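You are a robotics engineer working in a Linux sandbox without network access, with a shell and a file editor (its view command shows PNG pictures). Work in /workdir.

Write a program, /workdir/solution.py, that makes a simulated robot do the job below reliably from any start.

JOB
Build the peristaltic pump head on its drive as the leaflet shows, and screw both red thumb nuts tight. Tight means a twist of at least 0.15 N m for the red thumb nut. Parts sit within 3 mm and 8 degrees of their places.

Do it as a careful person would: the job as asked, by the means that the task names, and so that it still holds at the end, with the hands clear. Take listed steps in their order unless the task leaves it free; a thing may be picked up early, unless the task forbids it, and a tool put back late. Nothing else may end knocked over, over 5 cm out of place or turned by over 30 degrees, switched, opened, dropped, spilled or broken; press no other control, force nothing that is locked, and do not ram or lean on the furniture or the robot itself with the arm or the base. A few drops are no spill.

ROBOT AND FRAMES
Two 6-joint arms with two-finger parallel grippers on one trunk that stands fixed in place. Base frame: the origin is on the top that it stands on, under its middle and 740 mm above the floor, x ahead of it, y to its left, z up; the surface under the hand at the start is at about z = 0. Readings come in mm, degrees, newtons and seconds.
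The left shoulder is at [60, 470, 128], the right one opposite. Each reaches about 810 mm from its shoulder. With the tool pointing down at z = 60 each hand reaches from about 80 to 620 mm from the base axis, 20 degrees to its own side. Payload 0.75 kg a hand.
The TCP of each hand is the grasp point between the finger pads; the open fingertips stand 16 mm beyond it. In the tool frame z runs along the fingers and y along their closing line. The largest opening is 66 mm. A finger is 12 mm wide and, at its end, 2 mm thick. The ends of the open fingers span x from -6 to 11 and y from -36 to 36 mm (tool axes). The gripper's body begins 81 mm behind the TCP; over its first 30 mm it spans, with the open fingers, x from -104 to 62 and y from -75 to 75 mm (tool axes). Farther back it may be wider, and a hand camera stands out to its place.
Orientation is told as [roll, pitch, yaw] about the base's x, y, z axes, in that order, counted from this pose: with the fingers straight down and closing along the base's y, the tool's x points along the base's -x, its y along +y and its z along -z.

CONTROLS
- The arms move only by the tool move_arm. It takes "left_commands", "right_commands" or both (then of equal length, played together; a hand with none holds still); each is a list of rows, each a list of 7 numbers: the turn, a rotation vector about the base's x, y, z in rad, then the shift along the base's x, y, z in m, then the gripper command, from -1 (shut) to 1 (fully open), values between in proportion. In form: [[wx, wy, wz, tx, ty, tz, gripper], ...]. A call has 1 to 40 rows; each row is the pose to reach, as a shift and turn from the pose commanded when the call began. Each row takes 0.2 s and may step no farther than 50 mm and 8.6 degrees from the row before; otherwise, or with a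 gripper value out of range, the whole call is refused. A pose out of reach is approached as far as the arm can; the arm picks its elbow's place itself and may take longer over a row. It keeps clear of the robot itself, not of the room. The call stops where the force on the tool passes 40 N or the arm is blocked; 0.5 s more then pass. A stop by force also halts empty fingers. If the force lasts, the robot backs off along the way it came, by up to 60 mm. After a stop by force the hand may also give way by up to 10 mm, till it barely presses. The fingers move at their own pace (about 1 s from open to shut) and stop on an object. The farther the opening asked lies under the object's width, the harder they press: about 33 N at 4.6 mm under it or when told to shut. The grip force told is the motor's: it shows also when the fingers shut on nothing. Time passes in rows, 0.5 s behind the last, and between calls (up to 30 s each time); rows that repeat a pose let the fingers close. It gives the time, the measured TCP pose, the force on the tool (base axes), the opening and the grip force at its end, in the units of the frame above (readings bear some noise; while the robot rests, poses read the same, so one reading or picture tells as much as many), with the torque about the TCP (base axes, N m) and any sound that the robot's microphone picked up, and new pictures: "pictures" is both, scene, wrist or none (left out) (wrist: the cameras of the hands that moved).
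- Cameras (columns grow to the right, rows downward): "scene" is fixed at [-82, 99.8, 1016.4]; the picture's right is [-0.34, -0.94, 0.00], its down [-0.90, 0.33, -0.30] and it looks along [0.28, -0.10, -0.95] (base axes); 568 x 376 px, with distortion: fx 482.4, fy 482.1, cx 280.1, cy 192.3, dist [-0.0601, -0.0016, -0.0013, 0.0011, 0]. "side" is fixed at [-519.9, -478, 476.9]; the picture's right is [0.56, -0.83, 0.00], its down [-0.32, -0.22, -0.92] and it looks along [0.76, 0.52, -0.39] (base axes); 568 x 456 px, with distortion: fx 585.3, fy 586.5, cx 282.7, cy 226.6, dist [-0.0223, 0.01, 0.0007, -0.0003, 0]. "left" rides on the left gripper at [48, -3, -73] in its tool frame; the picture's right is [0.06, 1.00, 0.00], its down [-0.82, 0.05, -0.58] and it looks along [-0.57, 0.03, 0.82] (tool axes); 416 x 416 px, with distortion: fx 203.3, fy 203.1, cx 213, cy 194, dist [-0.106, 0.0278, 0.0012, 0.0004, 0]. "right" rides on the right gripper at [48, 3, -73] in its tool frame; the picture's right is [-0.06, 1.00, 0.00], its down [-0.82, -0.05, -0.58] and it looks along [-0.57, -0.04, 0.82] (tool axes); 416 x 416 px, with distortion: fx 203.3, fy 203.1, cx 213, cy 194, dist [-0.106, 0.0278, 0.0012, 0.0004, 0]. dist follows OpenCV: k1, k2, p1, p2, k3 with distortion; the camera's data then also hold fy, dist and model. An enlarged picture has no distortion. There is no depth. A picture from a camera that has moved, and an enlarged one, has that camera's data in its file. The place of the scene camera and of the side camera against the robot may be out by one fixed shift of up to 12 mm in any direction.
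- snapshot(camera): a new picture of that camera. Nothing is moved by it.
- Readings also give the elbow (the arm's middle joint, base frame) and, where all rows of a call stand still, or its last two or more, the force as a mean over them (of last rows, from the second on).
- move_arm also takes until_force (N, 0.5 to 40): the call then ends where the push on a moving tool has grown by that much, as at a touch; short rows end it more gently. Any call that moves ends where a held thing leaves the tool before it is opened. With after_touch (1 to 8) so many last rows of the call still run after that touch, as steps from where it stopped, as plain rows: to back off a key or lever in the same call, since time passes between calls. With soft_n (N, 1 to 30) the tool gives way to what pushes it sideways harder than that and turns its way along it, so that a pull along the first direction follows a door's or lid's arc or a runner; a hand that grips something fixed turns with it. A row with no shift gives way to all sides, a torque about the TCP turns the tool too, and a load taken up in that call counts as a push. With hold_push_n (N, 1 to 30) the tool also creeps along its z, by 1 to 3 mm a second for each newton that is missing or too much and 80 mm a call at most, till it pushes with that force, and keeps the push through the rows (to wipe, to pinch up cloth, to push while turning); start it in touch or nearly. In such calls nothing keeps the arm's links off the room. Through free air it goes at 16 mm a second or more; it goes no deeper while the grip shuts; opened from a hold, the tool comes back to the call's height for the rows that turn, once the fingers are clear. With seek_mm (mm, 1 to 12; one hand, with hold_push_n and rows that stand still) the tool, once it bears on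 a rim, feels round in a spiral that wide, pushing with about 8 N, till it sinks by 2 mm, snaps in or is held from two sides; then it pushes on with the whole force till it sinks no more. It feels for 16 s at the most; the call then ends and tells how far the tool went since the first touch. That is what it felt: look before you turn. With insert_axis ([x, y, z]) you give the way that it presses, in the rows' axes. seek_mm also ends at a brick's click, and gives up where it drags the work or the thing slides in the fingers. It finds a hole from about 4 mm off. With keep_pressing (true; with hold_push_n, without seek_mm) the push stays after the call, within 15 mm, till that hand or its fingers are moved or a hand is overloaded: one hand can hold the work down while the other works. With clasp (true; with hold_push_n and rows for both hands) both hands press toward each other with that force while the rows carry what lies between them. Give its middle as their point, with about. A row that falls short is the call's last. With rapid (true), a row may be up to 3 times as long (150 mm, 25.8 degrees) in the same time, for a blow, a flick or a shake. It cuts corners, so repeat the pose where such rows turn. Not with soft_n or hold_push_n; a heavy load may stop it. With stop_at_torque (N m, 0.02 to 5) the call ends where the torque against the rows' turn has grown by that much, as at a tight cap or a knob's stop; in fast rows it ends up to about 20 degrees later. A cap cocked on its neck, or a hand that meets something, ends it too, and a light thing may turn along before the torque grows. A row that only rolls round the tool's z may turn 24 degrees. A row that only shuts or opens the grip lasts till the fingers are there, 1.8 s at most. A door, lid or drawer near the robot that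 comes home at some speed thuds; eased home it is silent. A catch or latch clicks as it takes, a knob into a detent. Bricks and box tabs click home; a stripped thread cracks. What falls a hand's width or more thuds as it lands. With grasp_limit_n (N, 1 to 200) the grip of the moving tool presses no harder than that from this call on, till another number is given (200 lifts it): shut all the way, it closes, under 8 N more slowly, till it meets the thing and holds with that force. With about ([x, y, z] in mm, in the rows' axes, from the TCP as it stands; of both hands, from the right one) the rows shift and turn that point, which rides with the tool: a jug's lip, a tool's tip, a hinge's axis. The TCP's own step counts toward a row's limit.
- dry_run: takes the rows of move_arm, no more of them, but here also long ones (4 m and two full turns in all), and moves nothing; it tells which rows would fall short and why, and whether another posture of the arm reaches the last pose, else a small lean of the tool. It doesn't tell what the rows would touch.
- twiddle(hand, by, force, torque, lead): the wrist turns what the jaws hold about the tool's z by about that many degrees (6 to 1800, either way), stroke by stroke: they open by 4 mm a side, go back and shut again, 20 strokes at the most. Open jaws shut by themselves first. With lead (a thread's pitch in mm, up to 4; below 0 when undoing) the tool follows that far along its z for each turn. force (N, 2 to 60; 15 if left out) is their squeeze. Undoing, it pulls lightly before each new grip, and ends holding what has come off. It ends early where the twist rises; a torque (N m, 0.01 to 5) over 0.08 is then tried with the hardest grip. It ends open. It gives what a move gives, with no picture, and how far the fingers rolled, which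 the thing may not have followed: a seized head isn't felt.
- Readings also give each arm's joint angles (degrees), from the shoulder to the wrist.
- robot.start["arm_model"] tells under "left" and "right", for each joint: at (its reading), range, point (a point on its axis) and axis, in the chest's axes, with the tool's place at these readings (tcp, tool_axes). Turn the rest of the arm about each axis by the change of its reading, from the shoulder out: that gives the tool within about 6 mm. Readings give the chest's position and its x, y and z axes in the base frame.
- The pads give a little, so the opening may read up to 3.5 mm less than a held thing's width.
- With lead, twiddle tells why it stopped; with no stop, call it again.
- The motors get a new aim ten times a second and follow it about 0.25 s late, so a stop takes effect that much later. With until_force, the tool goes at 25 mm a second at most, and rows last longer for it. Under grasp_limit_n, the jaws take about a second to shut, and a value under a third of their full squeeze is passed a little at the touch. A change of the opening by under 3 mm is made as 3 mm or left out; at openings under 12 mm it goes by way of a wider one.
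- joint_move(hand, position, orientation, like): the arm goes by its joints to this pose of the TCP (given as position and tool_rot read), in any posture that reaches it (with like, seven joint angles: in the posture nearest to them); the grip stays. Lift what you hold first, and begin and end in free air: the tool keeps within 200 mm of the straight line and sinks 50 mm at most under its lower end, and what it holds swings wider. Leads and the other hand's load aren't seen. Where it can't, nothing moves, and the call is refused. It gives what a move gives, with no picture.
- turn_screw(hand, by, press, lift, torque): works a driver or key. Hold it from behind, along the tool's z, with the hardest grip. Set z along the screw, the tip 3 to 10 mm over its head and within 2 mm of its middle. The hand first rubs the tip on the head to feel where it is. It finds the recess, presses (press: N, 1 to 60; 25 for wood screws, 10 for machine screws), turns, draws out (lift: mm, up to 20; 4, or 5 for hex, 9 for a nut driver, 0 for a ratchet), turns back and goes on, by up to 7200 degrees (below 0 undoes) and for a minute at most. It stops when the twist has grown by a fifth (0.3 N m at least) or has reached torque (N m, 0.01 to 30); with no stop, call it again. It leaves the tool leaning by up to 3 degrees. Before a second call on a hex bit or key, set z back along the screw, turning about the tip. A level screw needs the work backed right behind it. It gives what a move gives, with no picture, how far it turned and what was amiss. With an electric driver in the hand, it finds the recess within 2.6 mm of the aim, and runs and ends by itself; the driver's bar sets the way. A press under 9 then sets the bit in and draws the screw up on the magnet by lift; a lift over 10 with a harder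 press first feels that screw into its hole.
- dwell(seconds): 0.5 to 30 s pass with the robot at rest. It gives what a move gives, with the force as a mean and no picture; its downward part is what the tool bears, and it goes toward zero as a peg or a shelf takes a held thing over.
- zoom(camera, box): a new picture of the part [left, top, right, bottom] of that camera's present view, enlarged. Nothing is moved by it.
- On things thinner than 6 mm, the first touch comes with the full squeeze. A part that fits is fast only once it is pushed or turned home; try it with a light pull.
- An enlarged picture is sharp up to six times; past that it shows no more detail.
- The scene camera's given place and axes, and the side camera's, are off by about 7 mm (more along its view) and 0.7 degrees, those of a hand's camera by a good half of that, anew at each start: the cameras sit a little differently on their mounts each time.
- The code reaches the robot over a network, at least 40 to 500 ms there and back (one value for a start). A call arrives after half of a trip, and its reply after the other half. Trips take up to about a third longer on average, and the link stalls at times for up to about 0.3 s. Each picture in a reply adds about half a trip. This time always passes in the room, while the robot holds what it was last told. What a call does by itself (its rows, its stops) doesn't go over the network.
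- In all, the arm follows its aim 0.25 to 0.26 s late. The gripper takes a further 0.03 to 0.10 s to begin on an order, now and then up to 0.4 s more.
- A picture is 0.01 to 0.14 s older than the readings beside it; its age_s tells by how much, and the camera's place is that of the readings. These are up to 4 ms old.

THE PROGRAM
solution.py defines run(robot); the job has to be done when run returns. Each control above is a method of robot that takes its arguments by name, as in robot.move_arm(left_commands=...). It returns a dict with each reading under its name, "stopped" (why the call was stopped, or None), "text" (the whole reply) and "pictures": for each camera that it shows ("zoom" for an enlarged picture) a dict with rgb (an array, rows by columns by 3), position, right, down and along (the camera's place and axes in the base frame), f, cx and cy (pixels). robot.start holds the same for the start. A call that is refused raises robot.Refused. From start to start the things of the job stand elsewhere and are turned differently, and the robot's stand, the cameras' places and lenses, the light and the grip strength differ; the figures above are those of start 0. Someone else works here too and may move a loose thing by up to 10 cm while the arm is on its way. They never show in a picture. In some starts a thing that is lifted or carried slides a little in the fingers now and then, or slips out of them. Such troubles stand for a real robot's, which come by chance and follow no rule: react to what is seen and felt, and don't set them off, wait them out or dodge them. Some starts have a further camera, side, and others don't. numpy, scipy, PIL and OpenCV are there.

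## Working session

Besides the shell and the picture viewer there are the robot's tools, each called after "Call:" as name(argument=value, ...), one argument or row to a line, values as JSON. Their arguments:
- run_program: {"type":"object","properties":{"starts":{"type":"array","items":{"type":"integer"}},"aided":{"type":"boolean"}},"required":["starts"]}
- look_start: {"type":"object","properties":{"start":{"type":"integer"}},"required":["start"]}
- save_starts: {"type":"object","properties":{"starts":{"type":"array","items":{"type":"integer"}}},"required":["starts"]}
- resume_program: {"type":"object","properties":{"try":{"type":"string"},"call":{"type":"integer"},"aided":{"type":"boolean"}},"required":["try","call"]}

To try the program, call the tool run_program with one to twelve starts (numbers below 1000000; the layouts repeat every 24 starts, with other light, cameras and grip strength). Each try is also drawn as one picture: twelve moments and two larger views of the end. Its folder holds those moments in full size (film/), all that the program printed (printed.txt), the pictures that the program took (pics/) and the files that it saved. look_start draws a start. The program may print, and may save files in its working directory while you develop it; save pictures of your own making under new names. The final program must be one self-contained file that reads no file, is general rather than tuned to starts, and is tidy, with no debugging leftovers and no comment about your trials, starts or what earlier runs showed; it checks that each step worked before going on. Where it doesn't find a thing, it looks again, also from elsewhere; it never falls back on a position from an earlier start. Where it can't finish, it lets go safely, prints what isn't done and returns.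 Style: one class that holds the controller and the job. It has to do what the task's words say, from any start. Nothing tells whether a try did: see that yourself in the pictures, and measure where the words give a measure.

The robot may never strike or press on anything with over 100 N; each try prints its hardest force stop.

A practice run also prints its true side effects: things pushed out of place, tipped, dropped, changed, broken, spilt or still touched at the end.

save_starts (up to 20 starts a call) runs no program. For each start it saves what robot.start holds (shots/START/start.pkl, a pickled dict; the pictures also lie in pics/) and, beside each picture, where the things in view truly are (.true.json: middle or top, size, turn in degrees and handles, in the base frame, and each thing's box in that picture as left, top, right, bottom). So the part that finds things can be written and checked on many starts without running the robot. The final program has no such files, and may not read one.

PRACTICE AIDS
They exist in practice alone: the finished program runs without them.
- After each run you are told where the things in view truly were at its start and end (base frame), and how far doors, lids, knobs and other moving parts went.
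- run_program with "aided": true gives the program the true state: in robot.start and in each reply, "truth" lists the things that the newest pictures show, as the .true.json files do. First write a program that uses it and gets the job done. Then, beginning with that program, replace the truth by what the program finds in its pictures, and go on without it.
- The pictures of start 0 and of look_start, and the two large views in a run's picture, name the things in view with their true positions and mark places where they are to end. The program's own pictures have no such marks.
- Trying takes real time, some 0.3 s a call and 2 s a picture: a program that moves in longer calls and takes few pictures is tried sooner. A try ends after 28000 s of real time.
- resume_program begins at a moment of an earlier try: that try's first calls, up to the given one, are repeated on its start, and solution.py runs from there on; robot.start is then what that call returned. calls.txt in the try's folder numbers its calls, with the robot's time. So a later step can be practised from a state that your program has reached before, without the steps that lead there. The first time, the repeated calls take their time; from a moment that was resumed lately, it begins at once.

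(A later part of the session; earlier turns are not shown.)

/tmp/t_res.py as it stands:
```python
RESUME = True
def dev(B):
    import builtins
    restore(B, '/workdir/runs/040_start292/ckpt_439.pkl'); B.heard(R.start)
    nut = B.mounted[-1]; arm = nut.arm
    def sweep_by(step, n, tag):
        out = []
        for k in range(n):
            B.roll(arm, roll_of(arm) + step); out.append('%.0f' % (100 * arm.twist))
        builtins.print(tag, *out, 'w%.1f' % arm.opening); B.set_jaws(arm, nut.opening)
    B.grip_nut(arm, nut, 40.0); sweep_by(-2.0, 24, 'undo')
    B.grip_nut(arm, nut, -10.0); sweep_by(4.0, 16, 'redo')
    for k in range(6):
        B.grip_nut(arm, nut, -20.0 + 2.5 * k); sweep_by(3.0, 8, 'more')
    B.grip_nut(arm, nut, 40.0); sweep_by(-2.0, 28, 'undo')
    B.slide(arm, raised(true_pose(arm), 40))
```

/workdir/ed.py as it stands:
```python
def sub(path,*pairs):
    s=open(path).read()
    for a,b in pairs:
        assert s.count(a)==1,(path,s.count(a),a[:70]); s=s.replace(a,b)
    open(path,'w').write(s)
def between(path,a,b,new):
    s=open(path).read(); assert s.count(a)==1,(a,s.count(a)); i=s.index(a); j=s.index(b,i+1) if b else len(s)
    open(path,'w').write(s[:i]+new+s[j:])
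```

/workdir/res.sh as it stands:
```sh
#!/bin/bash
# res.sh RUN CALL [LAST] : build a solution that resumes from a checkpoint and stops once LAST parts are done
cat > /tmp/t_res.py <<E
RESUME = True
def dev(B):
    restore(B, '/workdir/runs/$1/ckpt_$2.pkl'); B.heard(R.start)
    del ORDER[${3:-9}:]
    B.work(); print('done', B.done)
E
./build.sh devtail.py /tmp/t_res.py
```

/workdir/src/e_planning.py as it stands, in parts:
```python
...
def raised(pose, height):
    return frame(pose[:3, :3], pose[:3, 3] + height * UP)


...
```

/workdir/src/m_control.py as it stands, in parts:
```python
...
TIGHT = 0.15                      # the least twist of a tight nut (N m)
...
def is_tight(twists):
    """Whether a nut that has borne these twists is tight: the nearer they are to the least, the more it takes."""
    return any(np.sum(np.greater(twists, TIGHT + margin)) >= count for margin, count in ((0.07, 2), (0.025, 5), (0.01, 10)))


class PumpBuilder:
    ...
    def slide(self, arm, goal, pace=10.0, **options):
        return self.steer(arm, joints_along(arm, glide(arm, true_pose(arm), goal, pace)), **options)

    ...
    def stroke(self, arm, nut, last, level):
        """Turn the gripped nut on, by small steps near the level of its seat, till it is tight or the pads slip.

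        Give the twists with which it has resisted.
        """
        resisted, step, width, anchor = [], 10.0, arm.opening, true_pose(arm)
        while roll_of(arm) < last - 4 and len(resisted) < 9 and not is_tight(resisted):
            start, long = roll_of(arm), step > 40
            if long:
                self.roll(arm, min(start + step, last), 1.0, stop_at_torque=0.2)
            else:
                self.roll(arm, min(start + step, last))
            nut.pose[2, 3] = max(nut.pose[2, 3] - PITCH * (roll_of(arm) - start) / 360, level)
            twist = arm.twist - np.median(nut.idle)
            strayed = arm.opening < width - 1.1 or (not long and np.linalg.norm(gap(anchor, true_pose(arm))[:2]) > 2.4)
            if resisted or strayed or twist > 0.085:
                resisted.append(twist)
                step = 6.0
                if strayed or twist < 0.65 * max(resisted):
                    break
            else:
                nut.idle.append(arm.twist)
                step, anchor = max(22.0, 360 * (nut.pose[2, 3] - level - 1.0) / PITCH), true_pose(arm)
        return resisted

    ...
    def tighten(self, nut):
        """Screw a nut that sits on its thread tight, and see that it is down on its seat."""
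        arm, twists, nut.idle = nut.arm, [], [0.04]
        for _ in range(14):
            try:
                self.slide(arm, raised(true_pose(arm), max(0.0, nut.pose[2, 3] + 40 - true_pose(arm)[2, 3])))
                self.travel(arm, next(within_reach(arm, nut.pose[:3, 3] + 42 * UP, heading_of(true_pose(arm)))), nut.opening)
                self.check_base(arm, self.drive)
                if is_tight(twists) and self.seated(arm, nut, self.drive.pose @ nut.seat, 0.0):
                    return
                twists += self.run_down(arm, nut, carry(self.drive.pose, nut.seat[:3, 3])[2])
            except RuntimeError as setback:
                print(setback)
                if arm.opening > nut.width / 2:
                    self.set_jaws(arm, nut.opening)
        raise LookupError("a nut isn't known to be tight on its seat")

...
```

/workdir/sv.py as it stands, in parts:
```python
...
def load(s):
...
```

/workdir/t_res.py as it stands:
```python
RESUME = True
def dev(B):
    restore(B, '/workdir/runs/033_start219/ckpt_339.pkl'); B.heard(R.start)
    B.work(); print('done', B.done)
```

```bash
cd /workdir && python3 - <<'EOF'
import pickle,glob,numpy as np
out=[]
for d in sorted(glob.glob('/workdir/runs/03[3569]_start*')+glob.glob('/workdir/runs/040_start*')):
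    L=pickle.load(open(d+'/log.pkl','rb'))
    g=[[e['r'][s+'_grip_force'] for e in L if e.get('call')=='move_arm' and 'r' in e and e['r'][s+'_grip_force']>5] for s in('left','right')]
    out.append((round(float(np.median(g[0] or [0]))),round(float(np.median(g[1] or [0])))))
print(sorted(out))
EOF
cat > /tmp/e.py <<'EOF'
from ed import *
m='src/m_control.py'
sub(m,('''    return any(np.sum(np.greater(twists, TIGHT + margin)) >= count for margin, count in ((0.07, 2), (0.025, 5), (0.01, 10)))
''','''    return any(np.sum(np.greater(twists, TIGHT + margin)) >= count
               for margin, count in ((0.08, 2), (0.05, 6), (0.03, 12), (0.01, 20)))
'''),
("                if strayed or twist < 0.65 * max(resisted):","                if strayed or (len(resisted) > 2 and twist < 0.65 * max(resisted)):"),
("        for _ in range(14):\n            try:\n                self.slide(arm, raised(true","        for _ in range(20):\n            try:\n                self.slide(arm, raised(true"))
EOF
python3 /tmp/e.py; ./res.sh 040_start292 337
```

```text
[(0, 32), (0, 33), (20, 20), (22, 22), (23, 23), (25, 25), (25, 25), (25, 25), (26, 26), (27, 27), (27, 27), (28, 28), (28, 28), (28, 28), (30, 30), (30, 30), (31, 31), (31, 31), (33, 33), (33, 33), (33, 33), (33, 33), (33, 33), (33, 33), (33, 33), (33, 33), (33, 33), (33, 33), (33, 33), (33, 33), (33, 33), (33, 33), (33, 33), (33, 33), (33, 33), (33, 33), (33, 33), (33, 33), (33, 33), (33, 33), (33, 33), (33, 33), (33, 33), (33, 33)]
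2067 solution.py
```

Call:
resume_program(
  try="040_start292",
  call=337,
)

```text
start 292: the program ran to its end; ended at 1035 s after 160 calls; force stops 0; side effects: none; picture: runs/043_start292/film.png
truly, at the start (base frame, mm): pump drive middle [276.0, 93.0, 58.0], turned 1.0 degrees; rotor middle [122.0, -23.0, 24.0], turned -95.0 degrees; rotor plate middle [285.0, -185.0, 22.0], turned -69.0 degrees; roller middle [65.0, -89.0, 10.0], turned 81.0 degrees; roller middle [74.0, -284.0, 10.0], turned 18.0 degrees; roller middle [48.0, -230.0, 10.0], turned -175.0 degrees; roller middle [216.0, -317.0, 10.0], turned 16.0 degrees; tube cassette middle [53.0, 228.0, 13.0], turned 22.0 degrees; red thumb nut middle [158.0, 194.0, 7.0], turned 145.0 degrees; red thumb nut middle [153.0, -18.0, 7.0], turned -81.0 degrees; pump head leaflet middle [476.0, -40.0, 133.0], turned -89.0 degrees; rotor rest middle [269.0, -144.0, 9.0], turned -69.0 degrees
truly, at the end (base frame, mm): pump drive middle [276.0, 93.0, 58.0], turned 1.0 degrees; rotor middle [276.0, 79.0, 85.0], turned -92.0 degrees; rotor plate middle [276.0, 79.0, 99.0], turned -92.0 degrees; roller middle [297.0, 78.0, 85.0], turned 153.0 degrees; roller middle [256.0, 80.0, 85.0], turned -92.0 degrees; tube cassette middle [276.0, 92.0, 79.0], turned 2.0 degrees; red thumb nut middle [275.0, 143.0, 105.0], turned 15.0 degrees; red thumb nut middle [276.0, 79.0, 110.0], turned -34.0 degrees; rotor rest middle [269.0, -144.0, 9.0], turned -69.0 degrees
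Gave up: no nut is to be seen that a hand can take. Not done: nut.
done 8
```

```bash
cd /workdir && ls && wc -l src/*.py
```

```text
__pycache__
backup
build.sh
devextra.py
devlib.py
devtail.py
dr.py
dr2.py
dr3.py
dr4.py
ed.py
exp.py
feas.py
fing.pkl
fitpics.py
fr.py
fr2.py
g1.py
g2.py
g3.py
g4.py
g5.py
g6.py
g7.py
geo.py
h1.py
h10.py
h2.py
h3.py
h4.py
h5.py
h6.py
h7.py
h8.py
h9.py
hi.sh
k1.py
k10.py
k2.py
k3.py
k4.py
k5.py
k6.py
k7.py
k8.py
k9.py
kin.py
lay.py
lib.py
m1.py
mont.py
n1.py
nuts.sh
nv.py
obs6.pkl
p1.py
pics
plot.py
q1.py
q10.py
q11.py
q12.py
q13.py
q2.py
q3.py
q4.py
q5.py
q6.py
q7.py
q8.py
q9.py
res.sh
runs
shots
snaps.py
solution.py
sounds.py
src
start0
sv.py
t1.py
t2.py
t3.py
t_drop.py
t_dry.py
t_fric.py
t_hand.py
t_nut.py
t_res.py
tr.sh
v_tmp.py
    15 src/0_head.py
   373 src/a_vision.py
   192 src/b_parts.py
   271 src/c_arms.py
   202 src/d_finding.py
   204 src/e_planning.py
   700 src/m_control.py
  1957 total
```

```bash
cd /workdir && cat hi.sh tr.sh nuts.sh res.sh && ./hi.sh 043_start292 1 200 | cut -c1-220 | head -120
```

```text
#!/bin/bash
# hi.sh RUN FROM TO : high-level trace
./tr.sh $1 $2 $3 170 | grep -E "CHECKP|PRINT|>take |>set_down|>mount|>face|>forget|>examine|fit [a-z ]*\* |>let_go|>stages|<stages|<insert|<inspect|stopp|force|left the|REFUS|>nudge|>shove" | cut -c1-${4:-120}
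#!/bin/bash
# tr.sh RUN FROM TO : trace lines of calls FROM..TO, compact
awk -v a=$2 -v b=$3 '$1>=a && $1<=b' runs/$1/trace.txt | sed 's/ err \[.*//; s/  */ /g; s/\[ /[/g; s/ \]/]/g' | grep -v "^ *[0-9]* *<\(press_on\|may_go\|examine\|find\)\|>find\|>take_stock\|>check_load\|>check_base\|>may_go" | cut -c1-${4:-150}
#!/bin/bash
# nuts.sh RUN : the twists read while tightening
awk '/>tighten/{printf "\nTIGHTEN "} />stroke/{s=1; printf "\n  %s ", $3} s&&/ mv /{for(i=1;i<=NF;i++) if($i ~ /^j-?[0-9]/) printf "%s:%s ", substr($i,2), substr($(i+1),2)} /<stroke/{s=0} /PRINT/{printf "\n  %s", $0}' runs/$1/trace.txt | sed 's/0\././g' | cut -c1-${2:-230}; echo
#!/bin/bash
# res.sh RUN CALL [LAST] : build a solution that resumes from a checkpoint and stops once LAST parts are done
cat > /tmp/t_res.py <<E
RESUME = True
def dev(B):
    restore(B, '/workdir/runs/$1/ckpt_$2.pkl'); B.heard(R.start)
    del ORDER[${3:-9}:]
    B.work(); print('done', B.done)
E
./build.sh devtail.py /tmp/t_res.py
 2 >examine R nut[157.9 -18. 7.7]
 3 fit nut* 0.35/55 at [157.6 -15.9 9.8] yaw 12.8 tilt 78.0 d [-0.3 2.1 2.1 -1.3 7.6 4.9]
 3 fit nut* 0.85/133 at [150.5 -16.4 -2.] yaw -0.0 tilt 0.5 d [-0. -0.2 -2. -0.5 -0. -0.]
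 4 >take nut[150.5 -16.4 -2.] .
 6 >examine L nut[150.5 -16.4 -2.]
 7 fit nut* 0.90/140 at [150.3 -14.1 -0.6] yaw 0.2 tilt 1.3 d [-0.2 2.3 1.4 1.3 -0. 0.2]
 14 >mount L drive with cassette[273.6 81.9 0.8] [[0. 0. 102.9]]
 28 >let_go L 12.0
 31 <inspect True
 31 CHECKPOINT 368
104 CHECKPOINT 441
148 >face [272.6 96.5 60.] 170
150 >face [270.6 -141.8 9.8] 170
153 >face [272.6 96.5 60.] 250
156 >face [270.6 -141.8 9.8] 250
159 PRINT Gave up: no nut is to be seen that a hand can take. Not done: nut.
160 PRINT done 8
```

```bash
cd /workdir && cat src/m_control.py
```

```text
# ---------------------------------------------------------------- the controller and the job

ORDER = ["rotor", "roller", "roller", "roller", "roller", "plate", "cassette", "nut", "nut"]
# Where each part goes: rollers and plate on the rotor, the others on the drive.
SEATS = {"rotor": [(0, 0, COLLAR)], "roller": [(*pin, ROTOR_DISC) for pin in PINS], "plate": [(0, 0, ROTOR_HUB)],
         "cassette": [(0, 0, DECK)], "nut": [(0, 0, COLLAR + ROTOR_HUB + 8), (*STUD, DECK + 26)]}
# The heights above its seat at which a part meets the pins or the shaft that it goes on, and its holes.
ENTRIES = {"rotor": (46.5, 23.0), "roller": (26.0,), "plate": (21.0, 6.5), "cassette": (36.5, 14.0)}
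HOLES = {"plate": PINS, "cassette": (STUD, *DOWELS)}
# Where a hand goes to look the table over: x, y to its own side, and the way that its camera faces.
LOOKOUTS = [(130, 280, -90), (170, 70, -90), (240, 100, 0), (200, 0, -45), (230, 260, 0), (120, 180, 170),
            (200, 150, 90), (60, 200, -130), (330, 330, 20), (0, 260, 150)]
TOPS = (SLAB, DECK, COLLAR + ROTOR_DISC, DECK + 26, COLLAR + ROTOR_HUB + 8)       # on which a part may fall
PITCH = 1.0                       # of the threads (mm)
TIGHT = 0.15                      # the least twist of a tight nut (N m)


def holes_of(part):
    """Where the mouths of a held part's holes are, in the tool's frame."""
    return carry(part.in_tool, [(*hole, 0.0) for hole in HOLES.get(part.kind, [(0, 0)])])


def places_of(base, seats):
    """Where seats on a base are, as places from which a part has no farther to go."""
    return [(0.0, base.pose @ seat) for seat in seats]


def entry_of(kind, seat):
    """The height above its seat at which a part first meets what it goes on."""
    return (STUD_TOP if seat[1, 3] else SHAFT_TOP) - seat[2, 3] if kind == "nut" else ENTRIES[kind][0]


def is_tight(twists):
    """Whether a nut that has borne these twists is tight: the nearer they are to the least, the more it takes."""
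    return any(np.sum(np.greater(twists, TIGHT + margin)) >= count
               for margin, count in ((0.08, 2), (0.05, 6), (0.03, 12), (0.01, 20)))


class PumpBuilder:
    def __init__(self, robot):
        self.robot = robot
        self.arms = [new_arm(name, robot.start) for name in ("right", "left")]
        self.mast = new_thing("mast", np.eye(4), 15.0)
        self.feet = [new_thing("arm foot", arm.guard.pose, 3.0) for arm in self.arms]
        self.drive = new_thing("drive", np.eye(4))
        self.things, self.mounted, self.last_seen = [self.mast, *self.feet], [], {}
        self.table = None           # a map of where the table is bare
        self.at_work = None         # the arm that isn't parked
        self.released = None        # a part that has left the hand and hasn't been looked for since
        self.phantoms = []          # places at which a part was looked for in vain
        self.done, self.bumps = 0, 0

    def others(self, *spared):
        return [thing for thing in self.things if not any(thing is one for one in spared)]

    def loose(self, *kinds):
        return [thing for thing in self.things if thing.loose and thing.kind in kinds]

    def wanted(self, colour):
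        return [kind for kind in COLOUR if COLOUR[kind] == colour and kind in ORDER[self.done:]]

    def is_mounted(self, kind, pose):
        """Whether a part seen at this pose is one that has been fitted already."""
        middle = carry(pose, SHAPES[kind].middle)
        return any(part.kind == kind and np.linalg.norm((middle_of(part) - middle)[:2]) < 9 for part in self.mounted)

    def note(self, kind, pose):
        part = new_thing(kind, pose, 5.0, True)
        part.strikes = 2 * sum(np.linalg.norm(middle_of(part) - place) < 20 for place in self.phantoms)
        self.things.append(part)

    def forget(self, part):
        self.things, self.last_seen[part.kind] = self.others(part), middle_of(part)

    def screens(self, *spared):
        return [(thing.shape, thing.pose, min(thing.doubt, 4.0) + 0.4) for thing in self.others(*spared)
                if thing.kind != "rest"]

    # -------- moving

    def heard(self, reply):
        for arm in self.arms:
            take_readings(arm, reply)
        return reply

    def steer(self, arm, stations, opening=None, hold=1, **options):
        """Take the joints through stations, the last of which is held for some rows more; tell why it stopped."""
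        if opening is not None:
            arm.asked = opening
        poses, aim, resting = commands(arm, stations)
        poses += poses[-1:] * hold
        stopped = None
        while len(poses) > 1 and not stopped:
            rows, poses = rows_of(poses[:37], arm.asked), poses[36:]
            stopped = self.heard(self.robot.move_arm(**{arm.name + "_commands": rows}, **options))["stopped"]
        most = give(arm, arm.joints)[1] + 0.005
        arm.lead = np.zeros(6) if stopped else np.clip(aim - 0.3 * resting - 0.7 * arm.joints, -most, most)
        if arm.load and not arm.asked and arm.opening < arm.load.width - 5:
            self.released = self.let_go(arm, 10.0)
            raise RuntimeError("the %s has slipped out of the hand" % self.released.kind)
        return stopped

    def slide(self, arm, goal, pace=10.0, **options):
        return self.steer(arm, joints_along(arm, glide(arm, true_pose(arm), goal, pace)), **options)

    def set_jaws(self, arm, opening):
        self.steer(arm, [arm.joints], opening, hold=0)

    def settle(self, arm, goal, slack, points=((0.0, 0.0, FINGERTIP),)):
        """Edge up to a pose till some points of the tool are within slack (mm) of their places, sideways."""
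        for _ in range(6):
            now = true_pose(arm)
            shifts, spin = carry(goal, points) - carry(now, points), gap(now, goal)[3:]
            if np.linalg.norm(shifts[:, :2], axis=1).max() < slack and abs(shifts[0, 2]) < 2 and np.linalg.norm(spin) < 0.016:
                break
            if np.abs(shifts).max() > 5 or np.linalg.norm(spin) > 0.04:
                stopped = self.slide(arm, goal, 8.0)
            else:
                stopped = self.steer(arm, [trimmed(arm, np.concatenate([shifts.mean(0), spin]), np.mean(points, axis=0))])
            if stopped or (arm.force[2] > 16 and true_pose(arm)[2, 3] > goal[2, 3] + 1):
                break

    def press_on(self, arm, goal, force):
        """Move gently to a pose, unless something is in the way; tell by how much the hand stays above it."""
        above = true_pose(arm)[2, 3] - goal[2, 3]
        for _ in range(4):
            before, stopped = above, self.slide(arm, goal, 4.0, until_force=force)
            above = true_pose(arm)[2, 3] - goal[2, 3]
            if above < 1.2 or (stopped and before - above < 1.0):
                break
        return above

    def roll(self, arm, degrees, sink=0.0, **options):
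        """Turn the wrist to a roll, after sinking a little if that is asked."""
        joints = trimmed(arm, np.array([0, 0, -sink, 0, 0, 0]), np.zeros(3))
        return self.steer(arm, [joints] * bool(sink) + [rolled(arm, joints, degrees)], hold=0, **options)

    def may_go(self, arm, poses):
        """Whether the robot would follow these poses, which it doesn't where it might meet itself."""
        rows = rows_of(commands(arm, joints_along(arm, poses))[0], arm.asked)
        return not any(key.endswith("fall short") for key in self.robot.dry_run(**{arm.name + "_commands": rows}))

    def travel(self, arm, goal, opening=None):
        """Go to a pose through the open, once the other arm is out of the way."""
        if self.at_work and self.at_work is not arm:
            self.park(self.at_work)
        self.at_work = arm
        opening = arm.asked if arm.load or opening is None else opening
        path = route(arm, goal, max(opening, arm.opening), self.things)
        if path is None:
            raise RuntimeError("no free way for the %s hand" % arm.name)
        if self.steer(arm, joints_along(arm, path), opening, hold=2):
            self.bumps += 1
            raise (RuntimeError if self.bumps < 4 else LookupError)("the %s hand was stopped on its way" % arm.name)

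    def approach(self, arm, tool, stop, opening=None):
        """Travel to a stop short of a pose at which to take or put a part; bar that pose if the hand doesn't get there."""
        arm.barred.append(tool)
        self.travel(arm, stop, opening)
        arm.barred.pop()

    def park(self, arm):
        self.travel(arm, tool_pose([200, 360 * arm.side, 300], -45 * arm.side), FULL_OPENING)
        self.at_work = None

    def go_over(self, arm, point, height, yaw):
        """Go, fingers down, to the free place nearest to the one above a point."""
        for pose in within_reach(arm, np.array([point[0], point[1], height], float), yaw):
            if room(arm, pose, FULL_OPENING, [*self.things, arm.guard], arm.load) > WIDE_BERTH:
                return self.travel(arm, pose, FULL_OPENING)
        raise RuntimeError("no free place to look from")

    def face(self, point, height):
        """Bring the nearer hand's camera to bear on a point, and give that arm."""
        arm = min(self.arms, key=lambda arm: np.linalg.norm(arm.shoulder - point))
        outward = unit((point - arm.shoulder) * [1, 1, 0])
        self.go_over(arm, point - 0.3 * height * outward, point[2] + height, np.degrees(np.arctan2(outward[1], outward[0])))
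        return arm

    # -------- looking

    def seen_by(self, arm, picture):
        view = view_of(picture)
        view.arm, view.joints, view.opening = arm, arm.joints, arm.opening
        placed(view)
        if arm.load:
            view.screens.append((arm.load.shape, view.tool @ arm.load.in_tool, 1.0))
        return view

    def look(self, arm):
        return self.seen_by(arm, self.robot.snapshot(camera=arm.name)["pictures"][arm.name])

    def zoom(self, arm, point, radius):
        """An enlarged picture of what lies within a radius of a point."""
        lens, size = arm.lens, arm.lens.rgb.shape[0]
        lens.pose = true_pose(arm) @ arm.mount
        ring = project(lens, point + radius * np.vstack([lens.pose[:3, :2].T, -lens.pose[:3, :2].T]))
        half = float(np.clip(np.ptp(ring, axis=0).max() / 2, size / 12, size / 2))
        x, y = np.clip((ring.min(0) + ring.max(0)) / 2, half, size - half).tolist()
        reply = self.robot.zoom(camera=arm.name, box=[x - half, y - half, x + half, y + half])
        return self.seen_by(arm, reply["pictures"]["zoom"])

    def place_camera(self, arm):
        """Find out how the camera sits on the hand; tell whether that worked."""
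        mount = camera_mount(arm, self.zoom(arm, carry(true_pose(arm), [0, 0, 8]), 50))
        if mount is not None:
            arm.mount = mount
        return mount is not None

    def sight_drive(self, arm, wide):
        """A sighting of the drive, if the arm's wide view shows its collar or what sits on that."""
        colour, height = ("blue", COLLAR + ROTOR_PIN / 2) if self.mounted else ("brass", COLLAR)
        for pixel in blobs(wide, colour, DECK)[:3]:
            fit = fit_drive(self.drive.kind, wide, pixel, height)
            if fit.share > LIKELY:
                view = self.zoom(arm, carry(fit.pose, [0, 14, DECK]), 105)
                fit = fit_shape(self.drive.shape, fit.pose, view, (3, 2, 1, 0.6), (3, 3, 4, 3, 3, 3))
                if fit.share > LIKELY:
                    return sighting(view, fit)
        return None

    def survey(self):
        """Look the table over with both hands, and learn from the drive how the arms differ from their readings."""
        for arm in self.arms:
            self.park(arm)
        views, sightings = [], []
        for arm in self.arms:
            known, found = False, None
            for number, (x, y, yaw) in enumerate(LOOKOUTS):
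                if number >= 2 and found:
                    break
                self.go_over(arm, (x, y * arm.side), 300, yaw * arm.side)
                known = known or self.place_camera(arm)
                views.append(self.look(arm))
                if number == 0:
                    arm.table = table_colour(views[-1])
                elif known:
                    found = self.sight_drive(arm, views[-1])
            if not found:
                raise RuntimeError("the %s hand doesn't find the drive" % arm.name)
            sightings.append(found)
            self.things = [*self.others(self.drive), self.drive]
            self.drive.pose = calibrate(self.arms, sightings)
            for height, yaw in ((215, -10), (190, -150)):
                self.go_over(arm, middle_of(self.drive), height, yaw * arm.side)
                view = self.zoom(arm, carry(self.drive.pose, [0, 14, DECK]), 105)
                fit = fit_near(self.drive.shape, self.drive.pose, view, (16, 8, 4, 2, 1, 0.6), (12, 12, 8, 4, 4, 5))
                if fit.share > LIKELY:
                    sightings.append(sighting(view, fit))
                    self.drive.pose = calibrate(self.arms, sightings)
        self.map_table([placed(view) for view in views])

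    def map_table(self, views):
        for view in views:
            self.refresh(self.mast, view, 6.0)
        for arm in self.arms:
            arm.guard.pose[:2, 3] = arm.shoulder[:2] + arm.errors[6:8]
        self.table = chart(views, "table", 0.0, self.screens())
        for kind, stencil, radius, least in (("leaflet", leaflet_stencil, 290, LIKELY), ("rest", rest_stencil, 112, SURE)):
            agreement, pose = best_match(self.table, stencil, radius)
            if agreement > least:
                self.things.append(new_thing(kind, pose, 10.0 if kind == "leaflet" else 6.0))
        self.take_stock(views)

    def refresh(self, thing, view, doubt):
        """Bring the place of a thing up to date, if a wide view shows it near where it was."""
        reach = thing.doubt + 6
        fit = fit_shape(thing.shape, thing.pose, view, (reach, reach / 2, 2.6, 2.0), (reach, reach, 1.5, 0.3, 0.3, 3),
                        self.screens(thing))
        if fit.share > LIKELY and fit.count > 20:
            thing.pose, thing.doubt = fit.pose, doubt
        elif thing.kind in COLOUR and filled(view, thing.kind, thing.pose, "table") > 0.75:
            self.forget(thing)

    def take_stock(self, views, floor=0.0):
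        """Note the loose parts that these views show on the table, or at a higher level, and that aren't known yet."""
        held = [arm.load for arm in self.arms if arm.load]
        if not any(thing.kind == "cassette" for thing in self.things + self.mounted + held):
            agreement, pose = best_match(chart(views, "dark", floor + 24, self.screens()), cassette_stencil, 100)
            if agreement > LIKELY:
                self.note("cassette", raised(pose, floor))
        for colour in filter(self.wanted, ("blue", "red", "light")):
            patches = [(rays(view, [pixel])[0, 2], view, pixel) for view in views for pixel in blobs(view, colour, floor)]
            for _, view, pixel in sorted(patches, key=lambda patch: patch[0]):
< truncated lines 285-403 >
...       if part.kind in ("roller", "nut") and tilt_of(part.pose) > 45:
            stages += [costed(lying_at(part.shape, about_z(yaw) @ turn([0, -np.pi / 2, 0]), place[:3, 3]), [(cost, place)])
                       for cost, place in stages[7:] for yaw in range(0, 360, 30)]
        return stages

    def way_for(self, part, seats):
        """The best way to take a part, straight to one of the seats or by way of the table; None if there is none."""
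        way = best_transfer(self.arms, part, seats, self.others(part), part.kind == "nut")
        if way.cost > EASY:
            way = min(way, best_transfer(self.arms, part, self.stages(part, seats), self.others(part)),
                      key=lambda way: way.cost)
        return way if way.cost < np.inf else None

    def fetch(self, kind, seats):
        """Take one step toward having a part of this kind in a hand."""
        part = self.find(kind)
        way = self.way_for(part, seats) if not part.doubt or tilt_of(part.pose) < 5 else None
        if way:
            self.take(part, way)
        elif part.doubt:
            arm = self.face(middle_of(part), 90)
            if self.examine(arm, part):
                self.review(arm, middle_of(part), part)
        else:
            part.strikes += 3

    def take(self, part, way):
        """Pick a part up, unless a close look shows that it has to be done otherwise."""
        arm, grip, part.pose = way.arm, way.grip, way.pose
        expected, kind = part.pose @ grip.tool, part.kind
        self.approach(arm, expected, backed_off(expected, STANDOFF), grip.opening)
        found = self.examine(arm, part)
        if not found:
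            arm.barred.append(expected)
        self.review(arm, middle_of(part), part)
        tool = part.pose @ grip.tool
        change = gap(expected, tool)
        if not found or part.kind != kind or np.linalg.norm(change[:3]) > 18 or np.linalg.norm(change[3:]) > 0.25 \
                or hold_cost(arm, part, part.pose, tool, grip.opening, self.others(part)) > max(way.cost, EASY):
            return
        if not self.may_go(arm, [backed_off(tool, length) for length in (24, 12, 0, -2)]):
            arm.barred.append(tool)
            return
        self.settle(arm, backed_off(tool, 24), 1.0)
        if self.press_on(arm, tool, 14) < 2.5:
            self.settle(arm, tool, 1.5)
            in_tool = inverse(true_pose(arm)) @ part.pose
            self.set_jaws(arm, 0.0)
            if abs(arm.opening + 1.5 - grip.width) < 3:
                in_tool[1, 3] -= carry(in_tool @ grip.tool, [0, 0, 10])[1]
                part.in_tool, part.width, part.opening = in_tool, grip.width, grip.opening
                for either in self.arms:
                    either.barred.clear()
                arm.load, part.arm, self.things = part, arm, self.others(part)
                self.slide(arm, raised(tool, STANDOFF if lowest(part.shape, part.pose) > DECK else 30))
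                self.check_load(arm)
                return
            self.set_jaws(arm, grip.opening)
        arm.barred.append(tool)
        part.doubt, part.strikes = 3.0, part.strikes + 1
        self.slide(arm, backed_off(tool, STANDOFF))

    def let_go(self, arm, lift=STANDOFF):
        part, arm.load = arm.load, None
        part.pose, part.doubt = true_pose(arm) @ part.in_tool, 2.0
        self.things.append(part)
        self.set_jaws(arm, part.opening)
        self.slide(arm, raised(true_pose(arm), lift), hold=2)
        return part

    def set_down(self, arm, stages=()):
        """Put the held part on the table, at one of some stages if the hand gets there."""
        part = arm.load
        places = [*stages, *((100.0, raised(place, 5.0)) for place in self.bare_places(part))]
        put = best_put(arm, part, part.in_tool, part.opening, places, self.things)
        if put.cost == np.inf:
            raise RuntimeError("no place to set the %s down" % part.kind)
        goal = put.pose @ inverse(part.in_tool)
        self.approach(arm, goal, raised(goal, STANDOFF))
        self.check_load(arm)
        goal = put.pose @ inverse(part.in_tool)
        self.settle(arm, raised(goal, 12), 2.0)
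        if self.press_on(arm, raised(goal, -12), 10) > 22:
            arm.barred.append(goal)
            self.slide(arm, raised(goal, STANDOFF))
        else:
            self.let_go(arm)

    def line_up(self, arm, base, seat, height):
        """Hold the part at a height above its seat on the base, by sight; give the tool's pose for the seat."""
        part, goal = arm.load, None
        for _ in range(3):
            self.check_load(arm)
            self.check_base(arm, base)
            spin, step = yaw_of(inverse(base.pose @ seat) @ true_pose(arm) @ part.in_tool), SYMMETRY[part.kind]
            last = goal
            goal = base.pose @ seat @ frame(about_z(spin if step < 90 else spin - wrap(spin, step))) @ inverse(part.in_tool)
            self.settle(arm, raised(goal, height), 0.6, holes_of(part))
            if last is not None and np.abs(carry(goal, holes_of(part)) - carry(last, holes_of(part))).max() < 1.0:
                break
        return goal

    def insert(self, arm, goal):
        """Lower the held part over its pins, lining it up before each entry; tell whether it went home."""
        entries = ENTRIES[arm.load.kind]
        for entry, following in zip(entries, [*entries[1:], -4.0]):
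            self.settle(arm, raised(goal, entry + 3), 0.7, holes_of(arm.load))
            for height in (entry - 6, following + 3):
                if self.press_on(arm, raised(goal, height), 18) > 3.0:
                    return False
        return True

    def seated(self, arm, part, seat, entry):
        """See where a part has come to rest after it was let go; tell whether that is its seat, or a nut's thread."""
        view = self.zoom(arm, carry(seat, part.shape.middle), part.shape.radius + 14)
        step, spin = SYMMETRY[part.kind], yaw_of(inverse(seat) @ part.pose)
        seat, screens = seat @ frame(about_z(spin - wrap(spin, step))), self.screens(part)
        fit = max((fit_shape(part.shape, raised(seat, height), view, (3, 2, 1, 0.6), (2, 2, 3, 2, 2, 3), screens)
                   for height in np.arange(0, entry + 6, 5)), key=merit)
        if fit.share < LIKELY:
            return False
        part.pose, part.doubt = fit.pose, 0.0
        miss = gap(seat, fit.pose)
        aside, above, tipped = (3.5, entry + 2.0, 0.15) if part.kind == "nut" and entry else (2.0, 2.0, 0.06)
        return np.linalg.norm(miss[:2]) < aside and miss[2] < above and np.linalg.norm(miss[3:5]) < tipped

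    def start_nut(self, arm, goal, entry):
        """Set the held nut on its thread and give it a first turn; tell whether it went on."""
        self.settle(arm, raised(goal, entry + 3), 0.6, holes_of(arm.load))
        if self.press_on(arm, raised(goal, entry - 6), 12) > 3.5:
            return False
        self.roll(arm, sweep(arm, arm.opening, self.others(self.drive, *self.mounted))[1], 1.0, stop_at_torque=0.2)
        return True

    def mount(self, arm, base, seats):
        """Put the held part on one of the seats, or else on the table."""
        part, places = arm.load, places_of(base, seats)
        put = best_put(arm, part, part.in_tool, part.opening, places, self.things)
        if put.cost < EASY and (part.kind != "nut" or (tilt_of(part.in_tool) > 174 and abs(part.in_tool[0, 3]) < 3.5)):
            seat = next(seat for seat, (_, place) in zip(seats, places) if place is put.place)
            goal, entry = put.pose @ inverse(part.in_tool), entry_of(part.kind, seat)
            self.approach(arm, goal, raised(goal, entry + 14))
            for _ in range(4):
                goal = self.line_up(arm, base, seat, entry + 4)
                if self.start_nut(arm, goal, entry) if part.kind == "nut" else self.insert(arm, goal):
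                    self.released = self.let_go(arm, 12.0 if part.kind == "nut" else STANDOFF)
                    return
                self.slide(arm, raised(goal, entry + 8), 6.0)
        self.set_down(arm, self.stages(part, places))

    def inspect(self, arm, part, base, seats):
        """Tell whether the part that has left the hand is on one of the seats, looking from elsewhere if need be."""
        def aside(seat):
            return np.linalg.norm((base.pose @ seat - part.pose)[:2, 3])

        part.seat = min(seats, key=aside)
        for attempt in range(3 if aside(part.seat) < 25 else 0):
            if attempt == 2:
                self.go_over(arm, part.pose[:3, 3], SHAFT_TOP + 60, heading_of(true_pose(arm)) + 60)
            if attempt:
                self.check_base(arm, base)
            if self.seated(arm, part, base.pose @ part.seat, entry_of(part.kind, part.seat)):
                return True
        if part.doubt:
            self.forget(part)
        return False

    def accept(self, part):
        """Count a part as a piece of the drive from now on."""
        part.loose = False
        self.mounted.append(part)
        if "drive with " + part.kind in SHAPES:
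            self.things, self.drive.kind = self.others(*self.mounted), "drive with " + part.kind
            self.drive.shape = SHAPES[self.drive.kind]

    def fit_part(self, kind):
        """Fit one part of a kind, starting over after each setback."""
        base = self.mounted[0] if kind in ("roller", "plate") else self.drive
        taken = [tuple(part.seat[:3, 3]) for part in self.mounted if part.kind == kind]
        seats = [frame(None, offset) for offset in SEATS[kind] if offset not in taken]
        for _ in range(40):
            try:
                if self.released:
                    part = self.released
                    on_seat, self.released = self.inspect(self.at_work, part, base, seats), None
                    if on_seat:
                        return self.accept(part)
                elif self.at_work and self.at_work.load:
                    self.mount(self.at_work, base, seats)
                else:
                    self.fetch(kind, places_of(base, seats))
            except RuntimeError as setback:
                print(setback)
        raise LookupError("the %s doesn't go on" % kind)

    # -------- tightening the nuts

    def grip_nut(self, arm, nut, roll):
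        """Turn the open hand back to a roll of its wrist, and take the nut anew where it is seen."""
        self.roll(arm, roll, -2.0, stop_at_torque=0.5)
        fit = fit_shape(nut.shape, nut.pose, self.zoom(arm, middle_of(nut), 26), (4, 2, 1, 0.6), (2, 2, 1, 0.5, 0.5, 3))
        if fit.share < LIKELY:
            raise RuntimeError("the nut isn't made out on its thread")
        nut.pose = frame(None, fit.pose[:3, 3])
        tool = tool_pose(nut.pose[:3, 3] + (FINGERTIP + 4.5) * UP, heading_of(true_pose(arm)))
        self.settle(arm, tool @ frame(None, (-1.2, 0, 0)), 0.9)
        self.set_jaws(arm, 0.0)
        if abs(arm.opening + 1.5 - nut.width) > 3:
            raise RuntimeError("the fingers have missed the nut")

    def stroke(self, arm, nut, last, level):
        """Turn the gripped nut on, by small steps near the level of its seat, till it is tight or the pads slip.

        Give the twists with which it has resisted.
        """
        resisted, step, width, anchor = [], 10.0, arm.opening, true_pose(arm)
        while roll_of(arm) < last - 4 and len(resisted) < 9 and not is_tight(resisted):
            start, long = roll_of(arm), step > 40
            if long:
                self.roll(arm, min(start + step, last), 1.0, stop_at_torque=0.2)
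            else:
                self.roll(arm, min(start + step, last))
            nut.pose[2, 3] = max(nut.pose[2, 3] - PITCH * (roll_of(arm) - start) / 360, level)
            twist = arm.twist - np.median(nut.idle)
            strayed = arm.opening < width - 1.1 or (not long and np.linalg.norm(gap(anchor, true_pose(arm))[:2]) > 2.4)
            if resisted or strayed or twist > 0.085:
                resisted.append(twist)
                step = 6.0
                if strayed or (len(resisted) > 2 and twist < 0.65 * max(resisted)):
                    break
            else:
                nut.idle.append(arm.twist)
                step, anchor = max(22.0, 360 * (nut.pose[2, 3] - level - 1.0) / PITCH), true_pose(arm)
        return resisted

    def run_down(self, arm, nut, level):
        """Screw a nut down stroke by stroke till it resists; give the twists with which it does."""
        low, high = sweep(arm, nut.opening, self.others(self.drive, *self.mounted))
        for _ in range(4 + int(15 * 360 / max(high - low, 40))):
            self.grip_nut(arm, nut, low)
            resisted = self.stroke(arm, nut, high, level)
            self.set_jaws(arm, nut.opening)
            if resisted:
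                return resisted
        raise RuntimeError("the nut turns without getting tight")

    def tighten(self, nut):
        """Screw a nut that sits on its thread tight, and see that it is down on its seat."""
        arm, twists, nut.idle = nut.arm, [], [0.04]
        for _ in range(20):
            try:
                self.slide(arm, raised(true_pose(arm), max(0.0, nut.pose[2, 3] + 40 - true_pose(arm)[2, 3])))
                self.travel(arm, next(within_reach(arm, nut.pose[:3, 3] + 42 * UP, heading_of(true_pose(arm)))), nut.opening)
                self.check_base(arm, self.drive)
                if is_tight(twists) and self.seated(arm, nut, self.drive.pose @ nut.seat, 0.0):
                    return
                twists += self.run_down(arm, nut, carry(self.drive.pose, nut.seat[:3, 3])[2])
            except RuntimeError as setback:
                print(setback)
                if arm.opening > nut.width / 2:
                    self.set_jaws(arm, nut.opening)
        raise LookupError("a nut isn't known to be tight on its seat")

    # -------- the job

    def build(self):
        if self.table is None:
            self.survey()
        while self.done < len(ORDER):
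            self.fit_part(ORDER[self.done])
            if ORDER[self.done] == "nut":
                self.tighten(self.mounted[-1])
            self.done += 1
            self.things = self.others(*self.loose(*set(ORDER) - set(ORDER[self.done:])))

    def withdraw(self, arm):
        """Put down what the hand still holds, and take it away from the work."""
        if arm.load:
            self.set_down(arm)
        if not arm.load:
            self.park(arm)

    def work(self):
        setbacks = (LookupError, RuntimeError, self.robot.Refused)
        try:
            self.build()
        except setbacks as trouble:
            print("Gave up: %s. Not done: %s." % (trouble, ", ".join(ORDER[self.done:])))
        for _ in range(3):
            try:
                if self.at_work:
                    self.withdraw(self.at_work)
            except setbacks as trouble:
                print(trouble)


def run(robot):
    PumpBuilder(robot).work()
```

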